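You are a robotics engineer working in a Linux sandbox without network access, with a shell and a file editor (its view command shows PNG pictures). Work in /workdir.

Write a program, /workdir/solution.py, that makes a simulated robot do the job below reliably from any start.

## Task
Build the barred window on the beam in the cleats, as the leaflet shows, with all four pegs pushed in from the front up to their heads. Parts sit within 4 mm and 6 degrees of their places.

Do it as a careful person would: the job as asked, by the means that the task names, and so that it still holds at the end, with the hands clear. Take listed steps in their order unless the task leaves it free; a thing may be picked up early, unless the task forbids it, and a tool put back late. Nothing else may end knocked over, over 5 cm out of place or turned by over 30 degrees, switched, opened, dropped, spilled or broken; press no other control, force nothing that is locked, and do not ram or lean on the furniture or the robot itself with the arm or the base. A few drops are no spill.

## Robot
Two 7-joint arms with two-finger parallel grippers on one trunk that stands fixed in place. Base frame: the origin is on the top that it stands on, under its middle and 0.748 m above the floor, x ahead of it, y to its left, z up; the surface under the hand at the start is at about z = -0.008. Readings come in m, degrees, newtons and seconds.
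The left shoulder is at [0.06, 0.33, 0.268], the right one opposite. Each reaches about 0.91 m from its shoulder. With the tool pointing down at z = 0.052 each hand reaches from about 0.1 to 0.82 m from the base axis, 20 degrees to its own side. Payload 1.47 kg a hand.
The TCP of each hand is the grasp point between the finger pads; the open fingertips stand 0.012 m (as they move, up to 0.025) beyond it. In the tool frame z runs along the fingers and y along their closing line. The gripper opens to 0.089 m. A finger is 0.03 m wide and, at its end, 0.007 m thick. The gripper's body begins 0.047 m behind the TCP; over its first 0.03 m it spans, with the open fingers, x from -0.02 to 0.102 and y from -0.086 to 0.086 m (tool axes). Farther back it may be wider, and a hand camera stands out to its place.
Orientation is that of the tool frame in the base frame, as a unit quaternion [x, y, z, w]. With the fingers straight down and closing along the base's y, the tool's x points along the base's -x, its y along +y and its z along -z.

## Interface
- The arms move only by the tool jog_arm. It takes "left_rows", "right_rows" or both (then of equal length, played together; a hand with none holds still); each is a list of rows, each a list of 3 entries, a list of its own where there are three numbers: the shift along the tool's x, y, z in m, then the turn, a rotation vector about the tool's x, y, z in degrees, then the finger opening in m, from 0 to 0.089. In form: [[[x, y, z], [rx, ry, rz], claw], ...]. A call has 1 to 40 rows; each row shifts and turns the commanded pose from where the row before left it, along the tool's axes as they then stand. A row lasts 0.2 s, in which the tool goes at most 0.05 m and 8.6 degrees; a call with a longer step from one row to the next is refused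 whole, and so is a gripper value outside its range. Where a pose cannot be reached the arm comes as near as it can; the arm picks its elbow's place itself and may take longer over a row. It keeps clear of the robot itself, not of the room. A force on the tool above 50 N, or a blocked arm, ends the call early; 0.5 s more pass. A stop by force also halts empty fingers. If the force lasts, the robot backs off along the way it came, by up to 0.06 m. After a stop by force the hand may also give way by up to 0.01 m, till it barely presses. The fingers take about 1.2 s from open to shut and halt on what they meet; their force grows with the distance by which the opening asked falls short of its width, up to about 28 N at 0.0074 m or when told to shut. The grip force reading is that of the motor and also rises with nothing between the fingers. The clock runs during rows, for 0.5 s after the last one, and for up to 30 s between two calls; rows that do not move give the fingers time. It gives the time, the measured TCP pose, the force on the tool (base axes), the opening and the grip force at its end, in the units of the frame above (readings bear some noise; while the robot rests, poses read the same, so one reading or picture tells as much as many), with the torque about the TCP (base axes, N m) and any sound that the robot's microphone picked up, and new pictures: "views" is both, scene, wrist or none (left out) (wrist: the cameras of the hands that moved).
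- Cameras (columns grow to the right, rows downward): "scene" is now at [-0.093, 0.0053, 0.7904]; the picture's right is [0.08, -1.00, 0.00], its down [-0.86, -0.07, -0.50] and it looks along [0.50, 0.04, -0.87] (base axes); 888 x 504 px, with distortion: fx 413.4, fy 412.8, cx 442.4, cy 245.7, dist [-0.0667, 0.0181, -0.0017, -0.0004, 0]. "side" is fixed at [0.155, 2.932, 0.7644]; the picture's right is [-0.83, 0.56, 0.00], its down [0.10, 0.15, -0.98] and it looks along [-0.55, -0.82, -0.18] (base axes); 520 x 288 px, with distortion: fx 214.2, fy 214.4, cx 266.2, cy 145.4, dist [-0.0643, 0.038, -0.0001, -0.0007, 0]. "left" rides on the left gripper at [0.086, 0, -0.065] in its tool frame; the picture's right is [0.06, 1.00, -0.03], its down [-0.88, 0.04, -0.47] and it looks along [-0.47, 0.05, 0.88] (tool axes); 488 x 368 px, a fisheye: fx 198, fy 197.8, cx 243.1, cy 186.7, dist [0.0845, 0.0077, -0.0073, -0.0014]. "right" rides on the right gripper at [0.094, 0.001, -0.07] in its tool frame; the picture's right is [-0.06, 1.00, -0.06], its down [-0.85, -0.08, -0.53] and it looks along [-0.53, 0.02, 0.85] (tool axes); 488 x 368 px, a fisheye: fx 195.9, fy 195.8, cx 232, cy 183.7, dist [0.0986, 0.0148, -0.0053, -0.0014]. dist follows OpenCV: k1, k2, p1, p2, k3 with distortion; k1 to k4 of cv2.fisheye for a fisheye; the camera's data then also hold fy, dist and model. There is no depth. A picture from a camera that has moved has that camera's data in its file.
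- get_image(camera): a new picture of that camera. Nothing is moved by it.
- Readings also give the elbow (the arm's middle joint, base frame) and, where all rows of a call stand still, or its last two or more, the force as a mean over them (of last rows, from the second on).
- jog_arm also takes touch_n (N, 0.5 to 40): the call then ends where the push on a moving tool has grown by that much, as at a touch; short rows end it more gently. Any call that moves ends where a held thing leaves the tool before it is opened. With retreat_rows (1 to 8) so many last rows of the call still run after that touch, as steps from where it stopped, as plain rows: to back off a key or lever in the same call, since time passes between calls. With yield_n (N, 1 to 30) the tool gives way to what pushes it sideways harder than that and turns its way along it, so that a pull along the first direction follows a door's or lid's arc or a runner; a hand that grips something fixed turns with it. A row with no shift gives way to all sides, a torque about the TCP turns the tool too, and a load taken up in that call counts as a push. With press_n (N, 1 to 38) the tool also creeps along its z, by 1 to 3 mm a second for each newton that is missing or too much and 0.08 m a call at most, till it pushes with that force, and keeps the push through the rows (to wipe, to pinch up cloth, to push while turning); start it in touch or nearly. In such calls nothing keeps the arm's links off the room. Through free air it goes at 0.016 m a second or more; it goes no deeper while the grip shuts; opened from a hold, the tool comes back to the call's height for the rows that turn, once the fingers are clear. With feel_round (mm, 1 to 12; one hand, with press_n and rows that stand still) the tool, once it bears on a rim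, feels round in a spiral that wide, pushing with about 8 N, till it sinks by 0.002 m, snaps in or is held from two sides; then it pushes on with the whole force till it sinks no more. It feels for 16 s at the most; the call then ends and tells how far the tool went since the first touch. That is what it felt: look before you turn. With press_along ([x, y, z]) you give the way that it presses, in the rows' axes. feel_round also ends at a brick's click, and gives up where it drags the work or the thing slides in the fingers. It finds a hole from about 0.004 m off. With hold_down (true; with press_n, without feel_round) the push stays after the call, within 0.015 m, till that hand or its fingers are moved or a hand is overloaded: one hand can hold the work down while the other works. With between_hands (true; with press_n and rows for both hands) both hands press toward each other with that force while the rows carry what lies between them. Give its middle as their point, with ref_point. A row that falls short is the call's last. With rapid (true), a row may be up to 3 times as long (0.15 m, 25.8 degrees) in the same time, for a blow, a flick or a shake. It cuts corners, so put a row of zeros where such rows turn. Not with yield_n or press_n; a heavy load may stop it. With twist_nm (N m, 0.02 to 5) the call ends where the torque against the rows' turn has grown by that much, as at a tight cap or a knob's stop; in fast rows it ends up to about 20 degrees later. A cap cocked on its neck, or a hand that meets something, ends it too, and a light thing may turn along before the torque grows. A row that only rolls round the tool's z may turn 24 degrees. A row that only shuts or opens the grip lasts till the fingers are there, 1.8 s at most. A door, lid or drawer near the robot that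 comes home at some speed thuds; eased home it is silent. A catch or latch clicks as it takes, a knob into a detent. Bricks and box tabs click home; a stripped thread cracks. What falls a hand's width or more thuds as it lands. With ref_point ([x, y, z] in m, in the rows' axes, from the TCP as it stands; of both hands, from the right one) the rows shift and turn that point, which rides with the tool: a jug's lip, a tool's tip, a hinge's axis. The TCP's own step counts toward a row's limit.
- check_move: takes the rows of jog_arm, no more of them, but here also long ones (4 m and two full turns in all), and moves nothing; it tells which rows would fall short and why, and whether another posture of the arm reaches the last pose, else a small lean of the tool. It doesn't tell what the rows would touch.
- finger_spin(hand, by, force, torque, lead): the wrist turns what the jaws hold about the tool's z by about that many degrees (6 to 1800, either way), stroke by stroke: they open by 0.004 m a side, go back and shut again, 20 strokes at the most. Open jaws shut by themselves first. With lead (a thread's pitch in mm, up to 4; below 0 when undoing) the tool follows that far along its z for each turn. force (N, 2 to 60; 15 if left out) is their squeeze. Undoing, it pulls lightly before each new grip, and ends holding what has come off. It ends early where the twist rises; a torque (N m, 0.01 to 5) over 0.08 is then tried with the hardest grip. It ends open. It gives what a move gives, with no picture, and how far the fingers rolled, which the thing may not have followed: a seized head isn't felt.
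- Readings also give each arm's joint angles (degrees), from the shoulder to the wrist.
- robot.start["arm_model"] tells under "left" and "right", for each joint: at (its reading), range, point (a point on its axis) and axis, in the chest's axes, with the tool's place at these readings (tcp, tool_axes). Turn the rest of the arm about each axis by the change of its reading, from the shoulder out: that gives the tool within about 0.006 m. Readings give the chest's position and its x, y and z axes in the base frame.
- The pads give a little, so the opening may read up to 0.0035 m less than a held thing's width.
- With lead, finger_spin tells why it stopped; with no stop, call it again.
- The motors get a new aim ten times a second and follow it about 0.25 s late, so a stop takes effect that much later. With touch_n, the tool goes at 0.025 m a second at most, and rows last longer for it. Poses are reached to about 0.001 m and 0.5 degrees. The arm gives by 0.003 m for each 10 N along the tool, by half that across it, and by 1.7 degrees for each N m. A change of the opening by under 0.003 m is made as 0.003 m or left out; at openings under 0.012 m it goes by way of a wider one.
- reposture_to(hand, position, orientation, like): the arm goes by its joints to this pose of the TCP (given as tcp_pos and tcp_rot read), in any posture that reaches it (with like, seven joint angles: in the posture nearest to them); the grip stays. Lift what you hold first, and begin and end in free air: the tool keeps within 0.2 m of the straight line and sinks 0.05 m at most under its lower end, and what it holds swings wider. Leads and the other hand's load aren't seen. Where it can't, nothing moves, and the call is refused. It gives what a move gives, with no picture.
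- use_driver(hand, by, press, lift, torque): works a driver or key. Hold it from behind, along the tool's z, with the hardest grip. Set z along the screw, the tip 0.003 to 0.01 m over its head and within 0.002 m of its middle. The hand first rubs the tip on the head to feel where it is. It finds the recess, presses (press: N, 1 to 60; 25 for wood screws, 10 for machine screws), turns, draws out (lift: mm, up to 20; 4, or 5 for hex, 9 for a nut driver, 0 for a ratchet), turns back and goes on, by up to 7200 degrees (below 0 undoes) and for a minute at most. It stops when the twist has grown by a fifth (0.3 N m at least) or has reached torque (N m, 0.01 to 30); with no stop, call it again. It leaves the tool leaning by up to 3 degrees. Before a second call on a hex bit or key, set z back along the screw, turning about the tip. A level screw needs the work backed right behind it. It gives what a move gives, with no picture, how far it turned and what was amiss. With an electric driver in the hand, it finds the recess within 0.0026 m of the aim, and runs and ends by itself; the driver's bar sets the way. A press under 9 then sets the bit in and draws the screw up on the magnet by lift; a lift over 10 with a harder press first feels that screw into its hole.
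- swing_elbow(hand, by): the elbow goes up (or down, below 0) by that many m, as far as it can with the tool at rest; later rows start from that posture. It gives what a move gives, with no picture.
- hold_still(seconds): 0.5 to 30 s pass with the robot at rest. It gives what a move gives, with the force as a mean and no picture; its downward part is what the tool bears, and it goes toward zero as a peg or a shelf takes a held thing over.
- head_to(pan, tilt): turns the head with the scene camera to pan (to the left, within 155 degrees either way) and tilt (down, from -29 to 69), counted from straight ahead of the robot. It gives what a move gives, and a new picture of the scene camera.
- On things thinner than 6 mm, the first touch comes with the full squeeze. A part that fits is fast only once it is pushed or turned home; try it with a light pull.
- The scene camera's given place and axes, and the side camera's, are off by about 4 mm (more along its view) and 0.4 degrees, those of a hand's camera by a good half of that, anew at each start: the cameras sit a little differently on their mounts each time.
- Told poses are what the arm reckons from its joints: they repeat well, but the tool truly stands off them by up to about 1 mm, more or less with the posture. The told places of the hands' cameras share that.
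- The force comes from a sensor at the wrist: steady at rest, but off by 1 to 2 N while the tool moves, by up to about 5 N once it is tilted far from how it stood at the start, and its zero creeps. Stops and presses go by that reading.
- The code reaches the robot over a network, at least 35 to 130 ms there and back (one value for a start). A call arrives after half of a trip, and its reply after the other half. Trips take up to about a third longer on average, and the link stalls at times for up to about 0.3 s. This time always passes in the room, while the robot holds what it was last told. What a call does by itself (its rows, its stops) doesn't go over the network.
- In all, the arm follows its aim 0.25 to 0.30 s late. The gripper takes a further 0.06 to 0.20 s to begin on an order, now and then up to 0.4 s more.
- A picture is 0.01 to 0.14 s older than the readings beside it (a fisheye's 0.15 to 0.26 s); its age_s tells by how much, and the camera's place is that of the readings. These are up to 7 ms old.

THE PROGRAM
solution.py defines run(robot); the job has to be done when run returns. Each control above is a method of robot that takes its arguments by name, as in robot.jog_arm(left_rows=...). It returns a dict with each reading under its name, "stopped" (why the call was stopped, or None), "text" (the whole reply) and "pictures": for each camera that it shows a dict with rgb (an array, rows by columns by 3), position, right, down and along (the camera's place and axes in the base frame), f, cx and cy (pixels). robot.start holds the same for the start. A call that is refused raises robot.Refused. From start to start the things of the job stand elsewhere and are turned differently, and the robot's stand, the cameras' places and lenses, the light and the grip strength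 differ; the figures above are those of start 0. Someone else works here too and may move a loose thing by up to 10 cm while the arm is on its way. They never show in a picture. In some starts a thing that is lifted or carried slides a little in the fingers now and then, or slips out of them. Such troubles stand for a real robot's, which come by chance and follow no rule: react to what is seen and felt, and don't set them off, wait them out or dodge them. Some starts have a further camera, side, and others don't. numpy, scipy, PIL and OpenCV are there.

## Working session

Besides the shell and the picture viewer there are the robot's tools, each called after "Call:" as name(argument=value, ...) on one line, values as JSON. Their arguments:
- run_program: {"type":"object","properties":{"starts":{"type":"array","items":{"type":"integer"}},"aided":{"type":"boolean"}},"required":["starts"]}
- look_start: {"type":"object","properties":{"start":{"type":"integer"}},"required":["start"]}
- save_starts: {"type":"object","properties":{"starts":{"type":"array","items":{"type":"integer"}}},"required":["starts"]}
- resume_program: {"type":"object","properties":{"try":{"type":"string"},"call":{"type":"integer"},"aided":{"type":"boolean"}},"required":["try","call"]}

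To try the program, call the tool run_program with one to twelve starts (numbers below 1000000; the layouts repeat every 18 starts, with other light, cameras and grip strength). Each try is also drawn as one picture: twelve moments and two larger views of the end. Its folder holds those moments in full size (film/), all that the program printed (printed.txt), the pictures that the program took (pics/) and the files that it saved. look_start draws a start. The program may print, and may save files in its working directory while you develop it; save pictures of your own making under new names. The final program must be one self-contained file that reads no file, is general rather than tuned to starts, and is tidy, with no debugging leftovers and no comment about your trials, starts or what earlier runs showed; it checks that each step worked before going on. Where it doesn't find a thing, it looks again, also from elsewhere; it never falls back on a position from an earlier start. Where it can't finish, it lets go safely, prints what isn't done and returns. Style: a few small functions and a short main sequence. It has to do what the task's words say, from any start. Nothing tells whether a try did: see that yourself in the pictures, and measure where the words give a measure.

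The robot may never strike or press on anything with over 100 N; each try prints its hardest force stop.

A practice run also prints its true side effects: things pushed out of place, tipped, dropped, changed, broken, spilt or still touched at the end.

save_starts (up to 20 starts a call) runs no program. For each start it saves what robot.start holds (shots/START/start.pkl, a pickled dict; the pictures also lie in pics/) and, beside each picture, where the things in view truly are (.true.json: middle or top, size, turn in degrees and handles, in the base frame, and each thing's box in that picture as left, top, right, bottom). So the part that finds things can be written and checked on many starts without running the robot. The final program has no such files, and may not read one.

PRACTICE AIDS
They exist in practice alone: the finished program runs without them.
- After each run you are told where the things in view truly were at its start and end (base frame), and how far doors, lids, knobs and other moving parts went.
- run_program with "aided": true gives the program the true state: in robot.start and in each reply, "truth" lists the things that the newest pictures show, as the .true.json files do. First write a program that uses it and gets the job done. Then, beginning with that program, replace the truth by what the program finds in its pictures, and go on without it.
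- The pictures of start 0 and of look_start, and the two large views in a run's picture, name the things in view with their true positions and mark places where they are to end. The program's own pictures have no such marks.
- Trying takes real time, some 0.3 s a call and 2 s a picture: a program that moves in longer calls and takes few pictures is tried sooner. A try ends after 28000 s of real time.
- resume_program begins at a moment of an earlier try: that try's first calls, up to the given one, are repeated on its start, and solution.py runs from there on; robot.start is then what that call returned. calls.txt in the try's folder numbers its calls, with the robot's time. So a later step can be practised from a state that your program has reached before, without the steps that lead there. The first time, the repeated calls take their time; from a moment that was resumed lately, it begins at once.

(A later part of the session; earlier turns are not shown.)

View /workdir/tmp/g0.png

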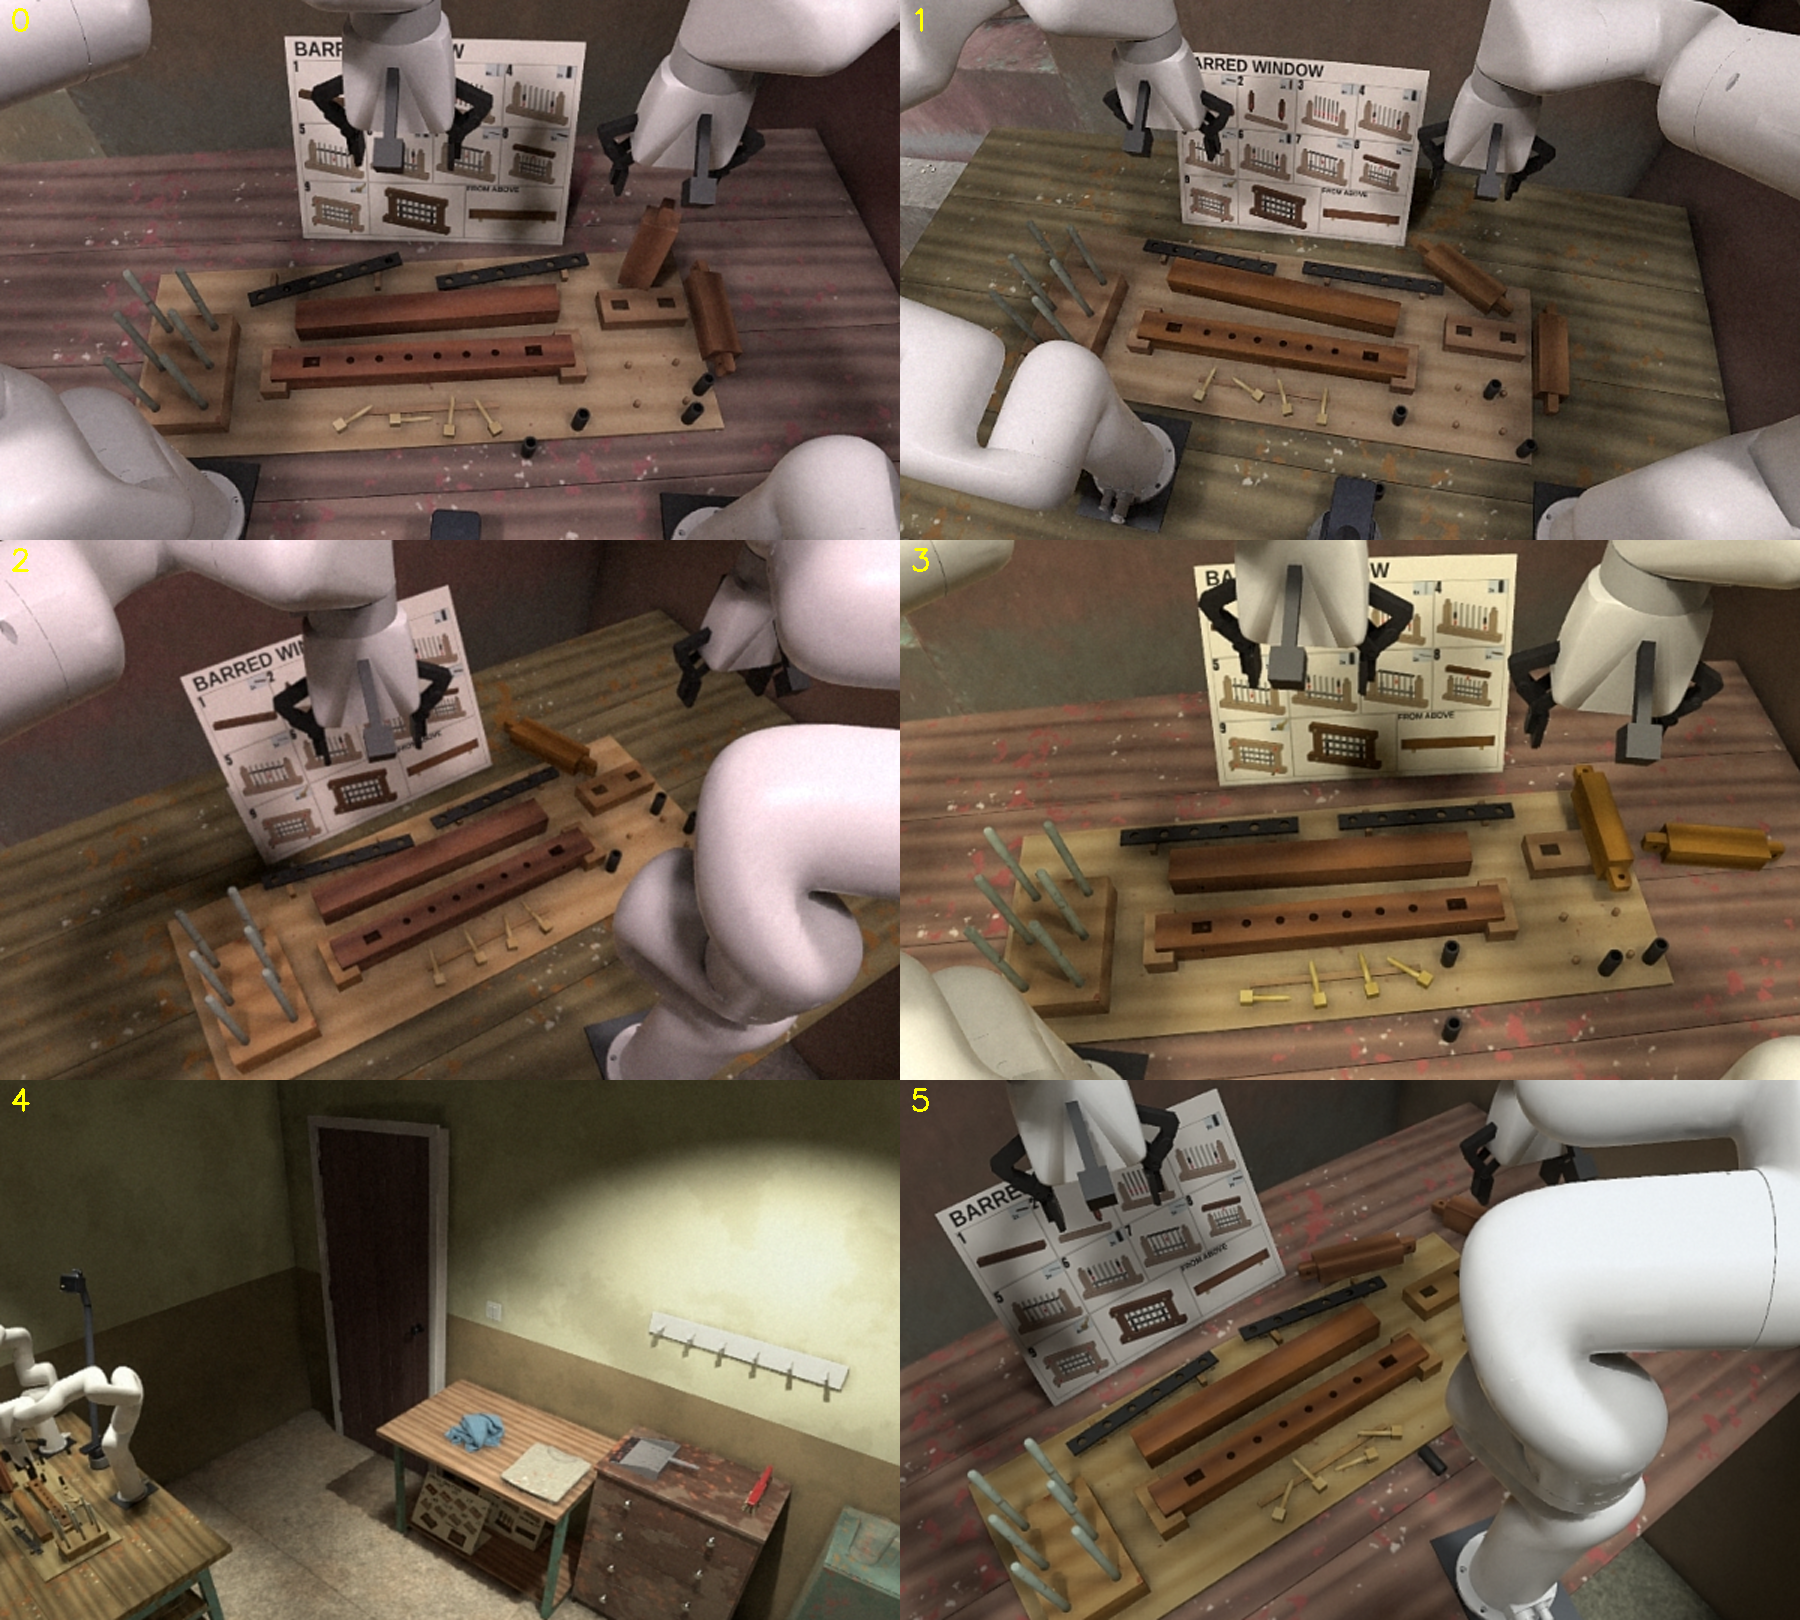

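View /workdir/tmp/g1.png

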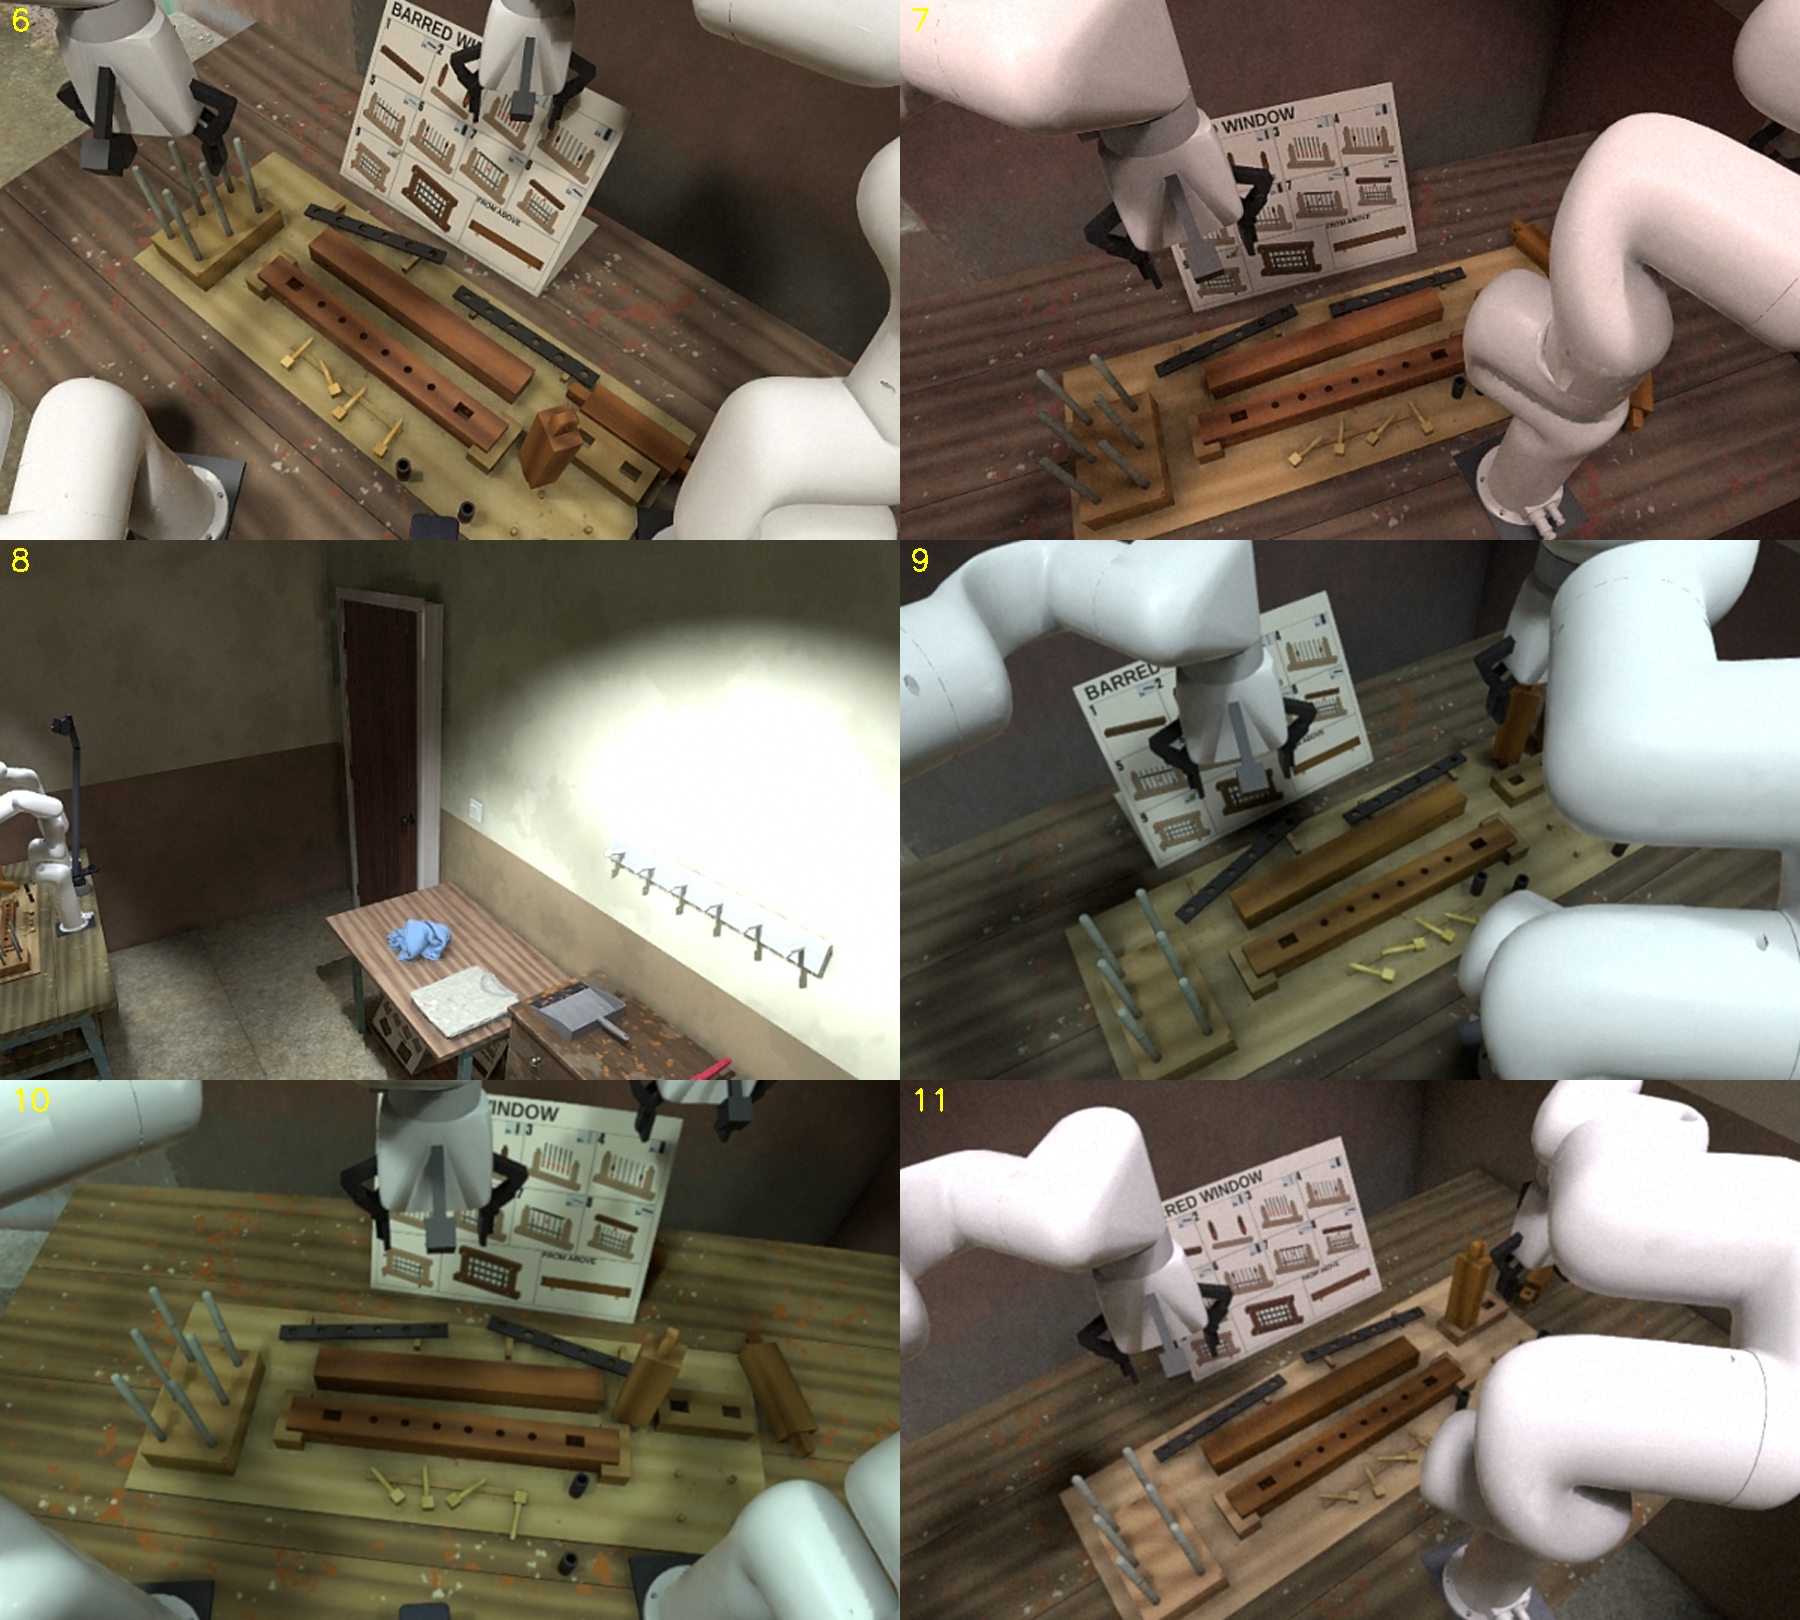

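View /workdir/tmp/g2.png

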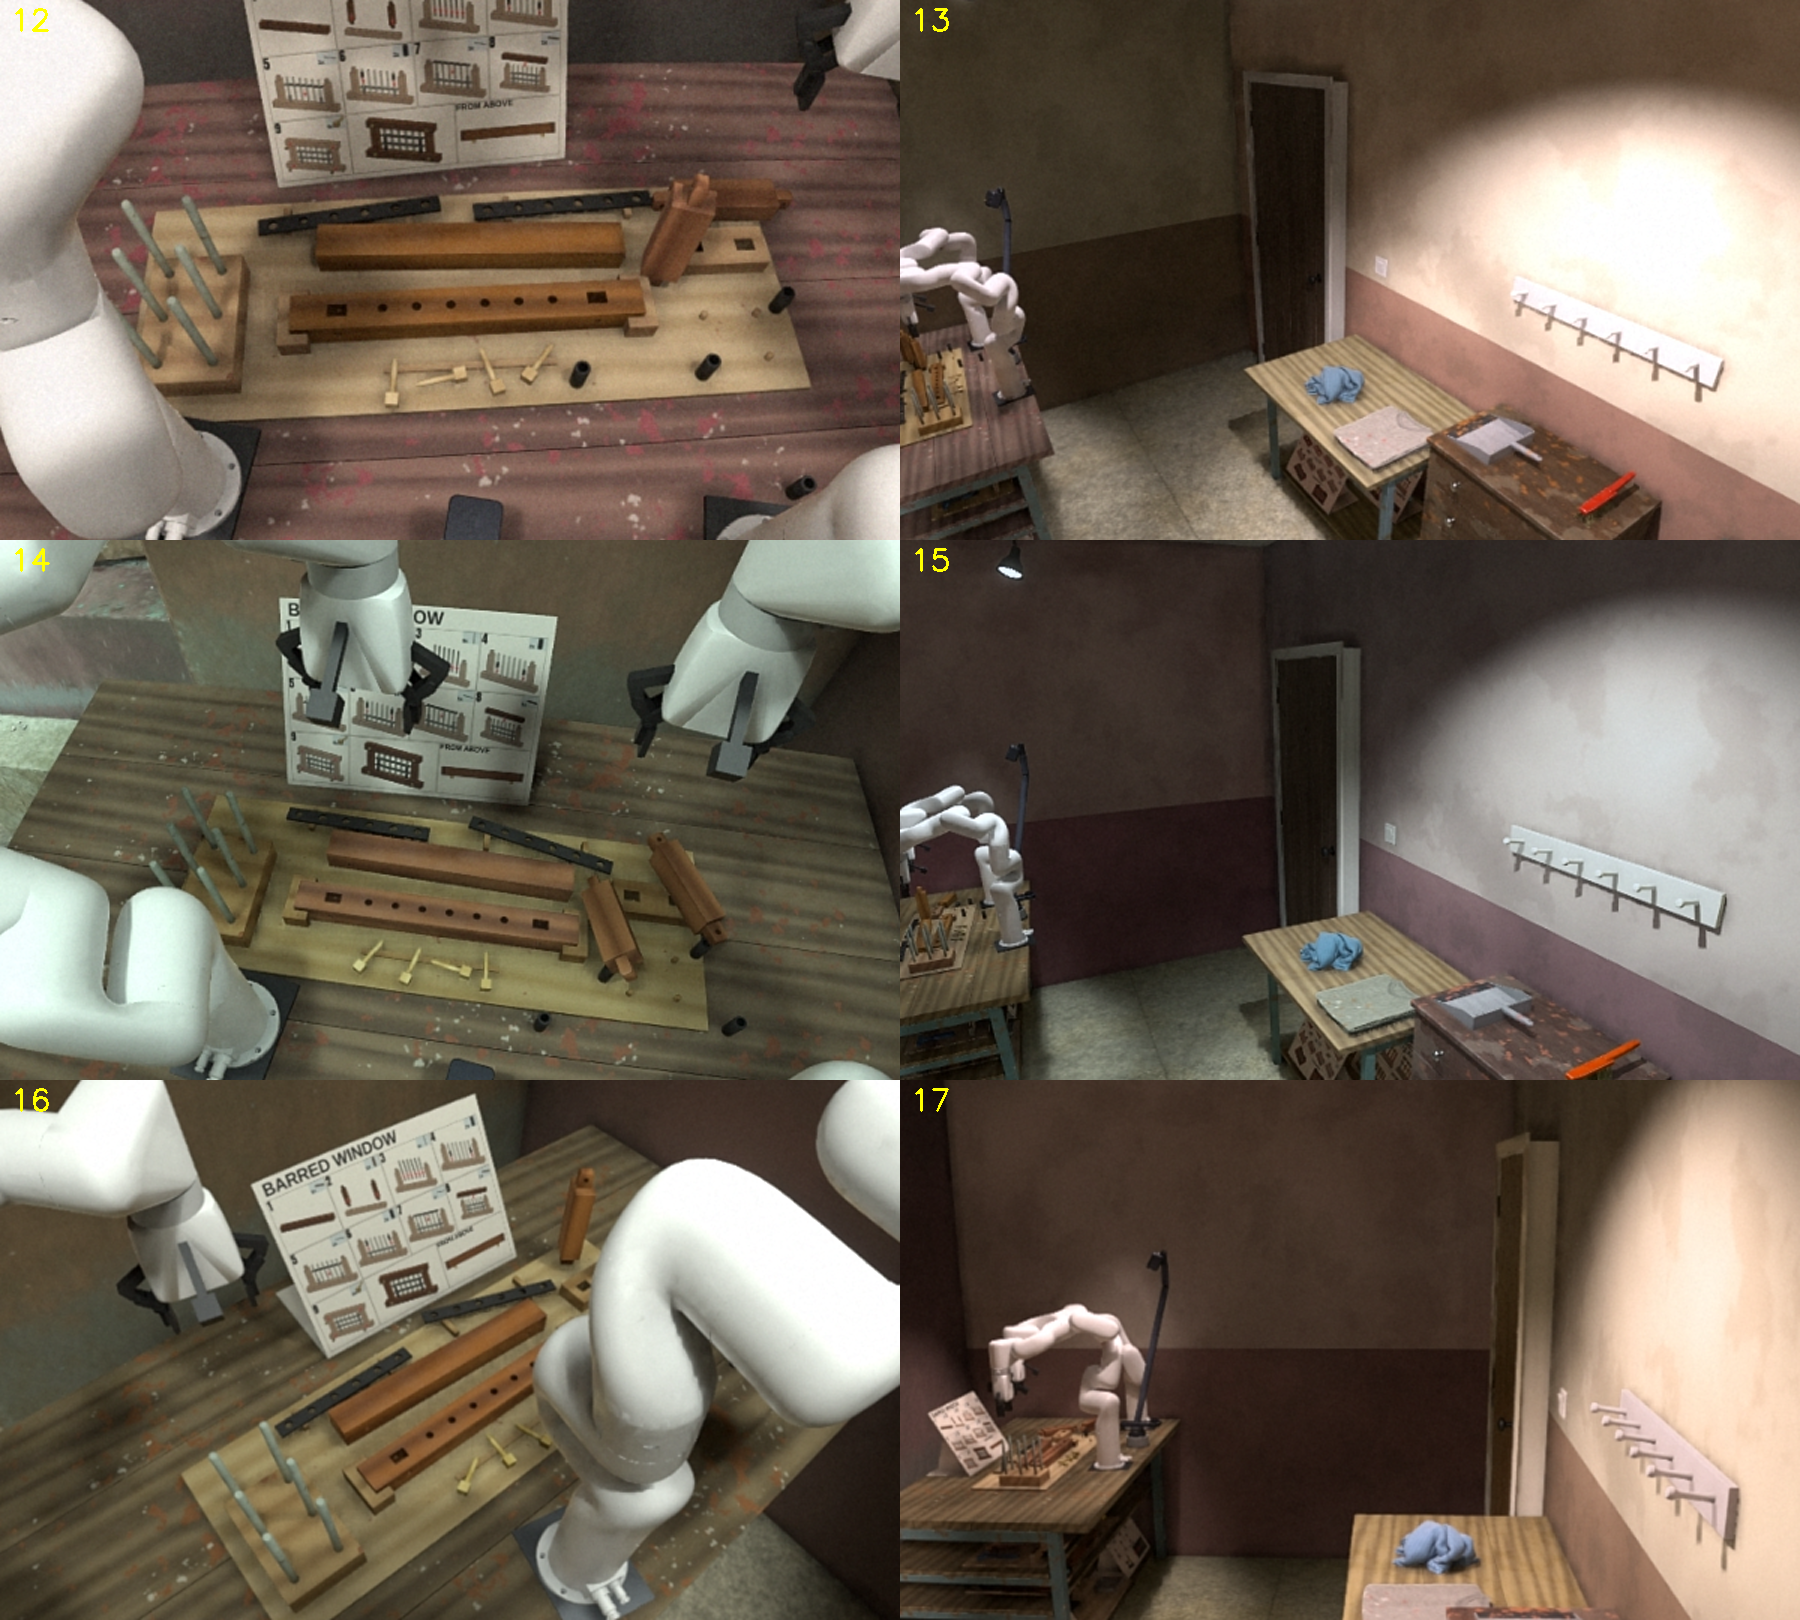

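```bash
cd /workdir; python3 -c "
import pickle, numpy as np
np.set_printoptions(precision=3,suppress=True)
for s in range(18):
    d=pickle.load(open(f'shots/{s}/start.pkl','rb'))
    p=d['pictures']
    print(s,list(p),d.get('head pan, tilt'),p['scene']['position'],p['scene']['along'],p['scene']['rgb'].shape,p['scene']['f'],p['left']['rgb'].shape,p['left']['f'],d['left_tcp_pos'],d['right_tcp_pos'],d['chest position'])
"
```

```text
0 ['scene', 'right', 'left', 'side'] [4.5, 60.0] [-0.093  0.005  0.79 ] [ 0.498  0.039 -0.866] (504, 888, 3) 413.4 (368, 488, 3) 198.0 [0.3847, 0.0774, 0.3306] [0.4142, -0.2062, 0.2763] [-0.0003, 0.0001, 0.2678]
1 ['scene', 'right', 'left', 'side'] [10.4, 62.9] [-0.097  0.011  0.787] [ 0.448  0.082 -0.89 ] (504, 888, 3) 361.2 (368, 488, 3) 204.1 [0.4347, 0.3112, 0.2797] [0.4537, -0.0929, 0.2619] [0.0001, 0.0001, 0.2681]
2 ['scene', 'right', 'left', 'side'] [-14.3, 57.2] [-0.092 -0.017  0.794] [ 0.525 -0.133 -0.841] (504, 888, 3) 415.0 (368, 488, 3) 197.6 [0.3876, -0.0542, 0.3364] [0.4116, -0.4911, 0.3034] [-0.0001, 0.0, 0.2681]
3 ['scene', 'right', 'left', 'side'] [5.2, 60.1] [-0.093  0.006  0.79 ] [ 0.496  0.045 -0.867] (504, 888, 3) 463.5 (368, 488, 3) 202.8 [0.3824, 0.0858, 0.377] [0.355, -0.1654, 0.3553] [-0.0001, 0.0001, 0.268]
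4 ['scene', 'right', 'left', 'side'] None [1.023 2.42  1.597] [-0.705 -0.451 -0.548] (504, 888, 3) 400.4 (368, 488, 3) 199.8 [0.389, 0.2507, 0.295] [0.3792, -0.0979, 0.3362] [-0.0, 0.0, 0.268]
5 ['scene', 'right', 'left', 'side'] [-21.3, 59.5] [-0.097 -0.025  0.791] [ 0.473 -0.185 -0.861] (504, 888, 3) 434.0 (368, 488, 3) 197.2 [0.4626, -0.013, 0.364] [0.4278, -0.4771, 0.2814] [-0.0001, 0.0001, 0.2681]
6 ['scene', 'right', 'left', 'side'] [7.2, 61.7] [-0.095  0.008  0.788] [ 0.47   0.059 -0.881] (504, 888, 3) 404.7 (368, 488, 3) 199.5 [0.3439, 0.309, 0.3508] [0.5551, -0.0459, 0.2651] [-0.0, -0.0001, 0.268]
7 ['scene', 'right', 'left', 'side'] [-25.3, 57.7] [-0.097 -0.03   0.793] [ 0.483 -0.229 -0.845] (504, 888, 3) 377.8 (368, 488, 3) 189.0 [0.319, -0.0309, 0.3799] [0.1863, -0.7103, 0.3505] [-0.0001, -0.0001, 0.2681]
8 ['scene', 'right', 'left', 'side'] None [-0.112  3.092  1.513] [-0.45  -0.733 -0.51 ] (504, 888, 3) 406.5 (368, 488, 3) 211.4 [0.397, 0.509, 0.3425] [0.463, -0.0021, 0.3469] [-0.0001, -0.0, 0.268]
9 ['scene', 'right', 'left', 'side'] [-16.6, 55.3] [-0.09  -0.021  0.796] [ 0.546 -0.164 -0.822] (504, 888, 3) 413.6 (368, 488, 3) 207.9 [0.3861, -0.0634, 0.3068] [0.3479, -0.3891, 0.3595] [0.0001, -0.0, 0.268]
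10 ['scene', 'right', 'left', 'side'] [-3.3, 60.9] [-0.094 -0.004  0.789] [ 0.485 -0.028 -0.874] (504, 888, 3) 427.5 (368, 488, 3) 203.8 [0.3907, -0.0286, 0.3254] [0.5502, -0.3301, 0.3261] [0.0001, 0.0001, 0.268]
11 ['scene', 'right', 'left', 'side'] [-24.7, 55.7] [-0.094 -0.03   0.794] [ 0.512 -0.236 -0.826] (504, 888, 3) 381.5 (368, 488, 3) 192.9 [0.3902, -0.0323, 0.3008] [0.3347, -0.5173, 0.2835] [-0.0002, -0.0, 0.2677]
12 ['scene', 'right', 'left', 'side'] [9.4, 63.3] [-0.098  0.01   0.787] [ 0.443  0.073 -0.893] (504, 888, 3) 465.9 (368, 488, 3) 207.8 [0.5273, 0.0822, 0.3622] [0.4083, -0.2882, 0.3596] [-0.0, 0.0003, 0.268]
13 ['scene', 'right', 'left', 'side'] None [0.32  2.936 1.436] [-0.569 -0.68  -0.463] (504, 888, 3) 383.5 (368, 488, 3) 217.0 [0.3563, 0.1626, 0.357] [0.3677, -0.1349, 0.3047] [0.0001, -0.0, 0.2679]
14 ['scene', 'right', 'left', 'side'] [16.0, 61.3] [-0.097  0.018  0.789] [ 0.461  0.132 -0.877] (504, 888, 3) 388.4 (368, 488, 3) 202.9 [0.3375, 0.198, 0.3585] [0.3672, -0.1345, 0.3634] [0.0, -0.0, 0.268]
15 ['scene', 'right', 'left', 'side'] None [0.267 3.155 1.13 ] [-0.568 -0.753 -0.332] (504, 888, 3) 389.5 (368, 488, 3) 214.5 [0.4501, 0.1079, 0.2733] [0.4209, -0.1932, 0.303] [-0.0, -0.0001, 0.2679]
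16 ['scene', 'right', 'left', 'side'] [-25.9, 56.9] [-0.096 -0.031  0.794] [ 0.492 -0.238 -0.838] (504, 888, 3) 399.8 (368, 488, 3) 201.1 [0.4632, 0.0, 0.2767] [0.0684, -0.7304, 0.3216] [-0.0001, 0.0, 0.2681]
17 ['scene', 'right', 'left', 'side'] None [-0.818  4.151  1.134] [-0.04  -0.967 -0.251] (504, 888, 3) 632.9 (368, 488, 3) 203.6 [0.4356, 0.4695, 0.2752] [0.5191, 0.0362, 0.2675] [0.0002, 0.0001, 0.2679]
```

```bash
cd /workdir; cat > tmp/lay.py <<'E'
import json,sys,numpy as np
def things(s):
    seen={}
    for c in ('scene','left','right','side'):
        try: d=json.load(open(f'/workdir/shots/{s}/pics/000_{c}.true.json'))
        except: continue
        for t in d['things']:
            seen[(t['name'],tuple(t['centre']))]=t
    return [seen[k] for k in sorted(seen)]
if __name__=='__main__':
  for s in map(int,sys.argv[1:]):
    T=things(s)
    print('---',s, len(T))
    for t in T:
        if 'window bar' in t['name'] or 'strap' in t['name'] or 'peg' in t['name']: continue
        print(' ',t['name'].split()[-1],t['centre'],t['yaw'],t['tilt'],t['foot_top_z'], t['size'][0] if 'beam' in t['name'] else '')
E
python3 tmp/lay.py 8 9 10 11 12 13 14 15 16 17
```

```text
--- 8 16
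  collar [0.065, 0.099, 0.021] 64.0 0 [-0.001, 0.043] 
  collar [0.21, -0.197, 0.03] -80.0 0 [0.008, 0.051] 
  collar [0.227, -0.001, 0.03] 89.0 0 [0.008, 0.051] 
  collar [0.244, -0.127, 0.03] -129.0 0 [0.008, 0.051] 
  beam [0.431, 0.216, 0.028] 88.0 0 [0.008, 0.047] 0.404
  post [0.354, -0.213, 0.111] 18.0 0 [0.008, 0.215] 
  post [0.373, -0.156, 0.062] 99.0 113 [-0.003, 0.128] 
--- 9 16
  collar [0.303, -0.434, 0.029] 107.0 0 [0.007, 0.051] 
  collar [0.325, -0.632, 0.029] 42.0 0 [0.007, 0.051] 
  collar [0.326, -0.378, 0.029] 1.0 0 [0.007, 0.051] 
  collar [0.386, -0.636, 0.029] 8.0 0 [0.007, 0.051] 
  beam [0.441, -0.221, 0.027] 106.0 0 [0.007, 0.047] 0.408
  post [0.555, -0.537, 0.112] -37.0 0 [0.007, 0.216] 
  post [0.565, -0.628, 0.112] -97.0 0 [0.007, 0.216] 
--- 10 16
  collar [0.133, -0.18, 0.015] -158.0 0 [-0.007, 0.037] 
  collar [0.15, -0.451, 0.024] -39.0 0 [0.002, 0.046] 
  collar [0.179, -0.429, 0.024] 104.0 0 [0.002, 0.046] 
  collar [0.233, -0.208, 0.024] -115.0 0 [0.002, 0.046] 
  beam [0.407, -0.063, 0.022] 81.0 0 [0.002, 0.042] 0.405
  post [0.334, -0.297, 0.106] -27.0 0 [0.002, 0.21] 
  post [0.367, -0.528, 0.016] -100.0 92 [-0.008, 0.041] 
--- 11 16
  collar [0.199, -0.476, 0.021] 52.0 0 [-0.001, 0.043] 
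  collar [0.34, -0.457, 0.03] -20.0 0 [0.008, 0.052] 
  collar [0.364, -0.676, 0.03] 157.0 0 [0.008, 0.052] 
  collar [0.398, -0.664, 0.03] -138.0 0 [0.008, 0.052] 
  beam [0.446, -0.232, 0.028] 99.0 0 [0.008, 0.048] 0.407
  post [0.499, -0.549, 0.112] 105.0 0 [0.008, 0.216] 
  post [0.557, -0.794, 0.024] -150.0 90 [-0.001, 0.049] 
--- 12 16
  collar [0.16, -0.373, 0.012] 17.0 0 [-0.009, 0.034] 
  collar [0.26, -0.103, 0.021] 91.0 0 [0.0, 0.042] 
  collar [0.294, -0.26, 0.021] -47.0 0 [0.0, 0.042] 
  collar [0.406, -0.361, 0.021] 139.0 0 [0.0, 0.042] 
  beam [0.424, 0.051, 0.019] 100.0 0 [0.0, 0.039] 0.4
  post [0.423, -0.196, 0.102] -6.0 0 [0.0, 0.204] 
  post [0.561, -0.289, 0.017] 109.0 90 [0.0, 0.035] 
--- 13 16
  collar [0.112, -0.12, 0.013] -4.0 0 [-0.008, 0.033] 
  collar [0.214, -0.106, 0.021] -131.0 0 [0.0, 0.042] 
  collar [0.229, -0.331, 0.021] -146.0 0 [0.0, 0.042] 
  collar [0.287, -0.275, 0.021] 80.0 0 [0.0, 0.042] 
  beam [0.417, 0.061, 0.019] 87.0 0 [0.0, 0.038] 0.388
  post [0.378, -0.187, 0.1] 20.0 0 [0.0, 0.199] 
  post [0.419, -0.308, 0.1] -53.0 0 [0.0, 0.199] 
--- 14 16
  collar [0.176, -0.081, 0.012] 103.0 0 [-0.008, 0.032] 
  collar [0.238, -0.349, 0.012] -109.0 0 [-0.008, 0.032] 
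  collar [0.27, -0.159, 0.02] -172.0 0 [0.0, 0.041] 
  collar [0.343, -0.292, 0.02] 79.0 0 [0.0, 0.041] 
  beam [0.383, 0.103, 0.018] 96.0 0 [0.0, 0.037] 0.381
  post [0.329, -0.147, 0.051] 82.0 71 [-0.006, 0.108] 
  post [0.425, -0.252, 0.049] 125.0 90 [0.026, 0.072] 
--- 15 16
  collar [0.142, -0.105, 0.013] 15.0 0 [-0.008, 0.033] 
  collar [0.187, -0.368, 0.013] -171.0 0 [-0.008, 0.033] 
  collar [0.233, -0.181, 0.021] -80.0 0 [0.0, 0.042] 
  collar [0.249, -0.396, 0.001] 169.0 90 [-0.012, 0.013] 
  beam [0.427, 0.038, 0.019] 85.0 0 [0.0, 0.038] 0.387
  post [0.294, -0.484, 0.009] -109.0 90 [-0.008, 0.026] 
  post [0.407, -0.192, 0.099] 80.0 0 [0.0, 0.199] 
--- 16 16
  collar [0.094, -0.443, 0.019] -104.0 0 [-0.002, 0.04] 
  collar [0.236, -0.766, 0.019] 174.0 0 [-0.002, 0.04] 
  collar [0.309, -0.586, 0.028] 85.0 0 [0.006, 0.049] 
  collar [0.36, -0.711, 0.028] 169.0 0 [0.006, 0.049] 
  beam [0.427, -0.297, 0.026] 100.0 0 [0.006, 0.045] 0.4
  post [0.446, -0.672, 0.109] 124.0 0 [0.006, 0.211] 
  post [0.565, -0.624, 0.109] 65.0 0 [0.006, 0.211] 
--- 17 16
  collar [0.121, 0.069, 0.019] 102.0 0 [-0.001, 0.04] 
  collar [0.148, -0.13, 0.019] -34.0 0 [-0.001, 0.04] 
  collar [0.266, -0.129, 0.028] -78.0 0 [0.007, 0.048] 
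  beam [0.4, 0.24, 0.026] 90.0 0 [0.007, 0.044] 0.383
  post [0.273, -0.295, 0.022] -19.0 90 [-0.001, 0.045] 
  post [0.412, -0.175, 0.024] 81.0 90 [0.007, 0.041] 
```

Call:
look_start(start=12)

```text
time_s: 0.0
left_tcp_pos: [0.5273, 0.0822, 0.3622]
left_tcp_rot: [-0.001, 1.0, 0.0, -0.001]
left_wrist_force: [0.0, 0.0, 0.0]
left_wrist_torque: [0.0, 0.0, 0.0]
left_opening: 0.089
left_gripper_force: 0.0
left_joint angles: [49.2, 12.1, -25.1, 81.1, 5.1, 88.0, -155.5]
left_elbow: [0.1468, 0.263, 0.545]
right_tcp_pos: [0.4083, -0.2882, 0.3596]
right_tcp_rot: [0.0, 1.0, 0.0, 0.0]
right_wrist_force: [0.0, 0.0, 0.1]
right_wrist_torque: [-0.01, 0.0, 0.0]
right_opening: 0.089
right_gripper_force: 0.1
right_joint angles: [81.1, -45.6, -46.9, 116.5, -31.8, 97.2, -140.1]
right_elbow: [0.069, -0.518, 0.4992]
chest position: [-0.0, 0.0003, 0.268]
chest axes: [[1.0, 0.0004, 0.0], [-0.0004, 1.0, 0.0], [0.0, 0.0, 1.0]]
head pan, tilt: [9.4, 63.3]
pictures: runs/002_start12/pics/000_scene.png, runs/002_start12/pics/000_right.png, runs/002_start12/pics/000_left.png, runs/002_start12/pics/000_side.png
```

View /workdir/runs/002_start12/pics/000_scene.png

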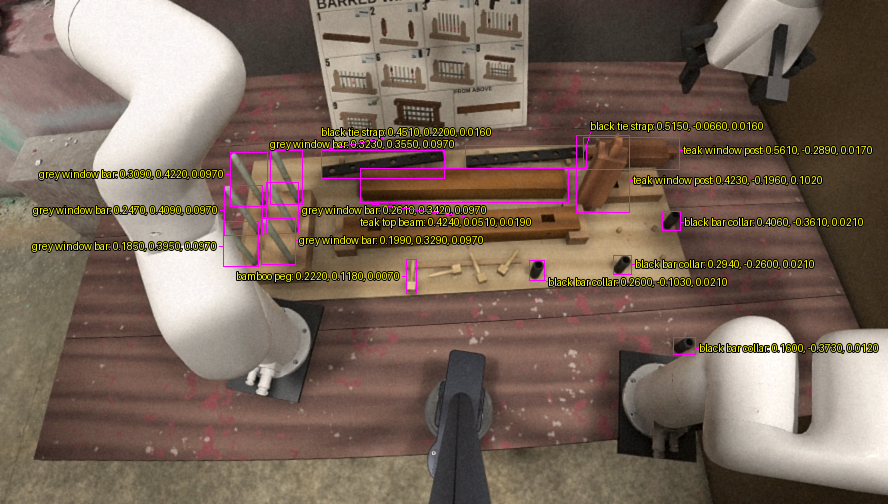

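```bash
cd /workdir; python3 -c "
import cv2
im=cv2.imread('shots/12/pics/000_left.png'); im=cv2.rotate(im,cv2.ROTATE_180)
cv2.imwrite('tmp/a.png',cv2.resize(im,None,fx=3,fy=3,interpolation=cv2.INTER_CUBIC))
"
```

```text
(no output)
```

View /workdir/tmp/a.png

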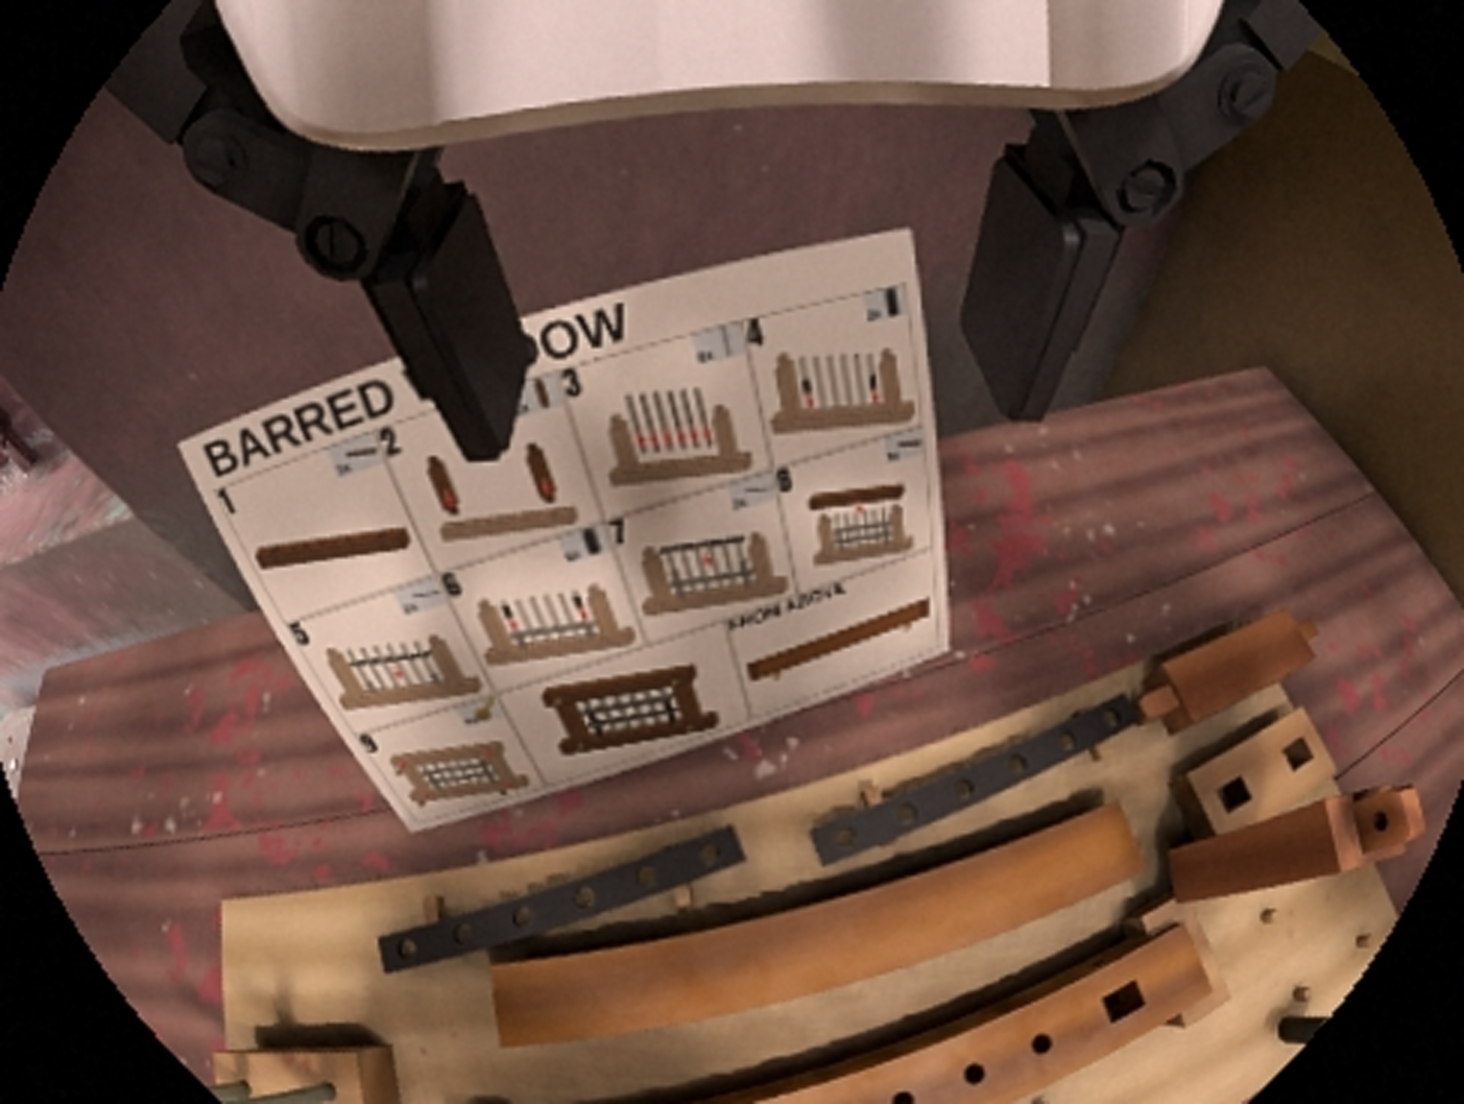

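```bash
cd /workdir; mkdir -p dev; cat > dev/base.py <<'E'
import numpy as np, time, pickle
from scipy.spatial.transform import Rotation as Rot
np.set_printoptions(precision=4,suppress=True,linewidth=160)
def unit(v):
    v=np.asarray(v,float); return v/np.linalg.norm(v)
def frame(z,x):
    z=unit(z); x=np.asarray(x,float); x=unit(x-z*(x@z)); return np.column_stack([x,np.cross(z,x),z])
def rot(axis,deg): return Rot.from_rotvec(unit(axis)*np.radians(deg)).as_matrix()
DOWN=frame([0,0,-1],[-1,0,0])
class Arm:
    def __init__(s,robot,name):
        s.r=robot; s.n=name; s.read(robot.start); s.claw=0.089
        c=robot.start['pictures'].get(name) or robot.get_image(camera=name)['pictures'][name]
        s.cp=s.R.T@(c['position']-s.p); s.cR=s.R.T@np.column_stack([c['right'],c['down'],c['along']])
    def read(s,d):
        s.d=d; s.p=np.array(d[s.n+'_tcp_pos']); s.R=Rot.from_quat(d[s.n+'_tcp_rot']).as_matrix()
        s.F=np.array(d[s.n+'_wrist_force']); s.T=np.array(d[s.n+'_wrist_torque']); s.w=d[s.n+'_opening']; s.q=d[s.n+'_joint angles']
    def rows(s,pts,step=0.045):
        p,R=s.p,s.R; out=[]
        for p1,R1 in pts:
            p1=np.array(p1,float); R1=R if R1 is None else R1
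            rv=Rot.from_matrix(R.T@R1).as_rotvec()
            n=int(max(1,np.ceil(np.linalg.norm(p1-p)/step),np.ceil(np.degrees(np.linalg.norm(rv))/8.4)))
            d=(p1-p)/n
            for i in range(n):
                out.append([list(map(float,R.T@d)),list(map(float,np.degrees(rv/n))),s.claw]); R=R@Rot.from_rotvec(rv/n).as_matrix()
            p=p1
        return out
    def go(s,p,R=None,step=0.045,**k):
        rows=s.rows([(p,R)],step)
        d=s.r.jog_arm(**{s.n+'_rows':rows},**k); s.read(d)
        print(s.n,'go',np.array(p),'err',(s.p-p)*1000,'F',s.F,'q',s.q,d['stopped'],d['time_s'])
        return d
    def grip(s,w):
        s.claw=w; d=s.r.jog_arm(**{s.n+'_rows':[[[0,0,0],[0,0,0],w]]}); s.read(d); print('grip',w,s.w,d[s.n+'_gripper_force'],s.F); return d
    def view(s,target,along,dist,down=(1,0,0)):
        along=unit(along); y=np.array(down,float); y=unit(y-along*(y@along)); C=np.column_stack([np.cross(y,along),y,along])
        R=C@s.cR.T; U,_,V=np.linalg.svd(R); R=U@V
        return np.array(target)-along*dist-R@s.cp,R
    def pic(s):
        return s.r.get_image(camera=s.n)
E
cat dev/base.py > solution.py; cat >> solution.py <<'E'
def run(robot):
    import os,sys
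    print(os.getcwd(),os.cpu_count(),sys.version)
    L=Arm(robot,'left'); Rr=Arm(robot,'right')
    t=time.time()
    f=np.array([np.cos(np.radians(12)),np.sin(np.radians(12)),0]); u=np.array([-f[1],f[0],0])
    c=np.array([0.34,0.03,0.039])
    D=rot([0,0,1],12)@DOWN
    d=L.go([0.40,0.08,0.33],D,views='wrist'); print(d['text'],time.time()-t)
    for a,h in ((0.09,0.2),(-0.07,0.2),(-0.07,0.1),(0.09,0.1)):
        L.go(*L.view(c+f*(0.26+h*0.5)+u*a+[0,0,h-0.039],f*0.7+[0,0,-0.7],0.19,down=(0,0,1)),views='wrist')
    L.go(c+u*0.13+[0,0,0.2],D)
    L.go(*L.view(c+u*0.13,[0,0,-1],0.15,down=f),views='wrist')
    L.go(c+u*0.15+[0,0,0.04]-f*0.02,D,views='wrist')
    L.go(c+[0,0,0.04],D,views='wrist')
    L.go(c+u*0.15+[0,0,0.04]+f*0.06,D,views='wrist')
    L.go([0.222,0.118,0.08],D)
    L.go([0.222,0.118,0.035],D,views='wrist')
    L.go([0.222,0.118,0.25],D)
    L.go([0.323,0.355,0.25],D,views='wrist')
    L.go([0.323,0.355,0.205],D,views='wrist')
    L.go([0.323,0.355,0.3],D)
    Rr.go([0.423,-0.196,0.23],DOWN,views='wrist')
    Rr.go([0.56,-0.29,0.25],DOWN,views='wrist')
    Rr.go([0.56,-0.33,0.07],DOWN,views='wrist')
    Rr.go([0.406,-0.361,0.1],DOWN)
    Rr.go([0.406,-0.361,0.04],DOWN,views='wrist')
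    d=Rr.grip(0.0); print(d['text'])
    Rr.go([0.406,-0.361,0.1],DOWN,views='both')
    d=Rr.go([0.406,-0.361,0.03],DOWN,touch_n=3); print(d['text'])
    Rr.grip(0.05)
    Rr.go([0.406,-0.361,0.2],DOWN)
    print(robot.check_move(right_rows=[[[-0.6,0,0],[0,0,0],0.05]]))
    print(time.time()-t)
E
```

```text
(no output)
```

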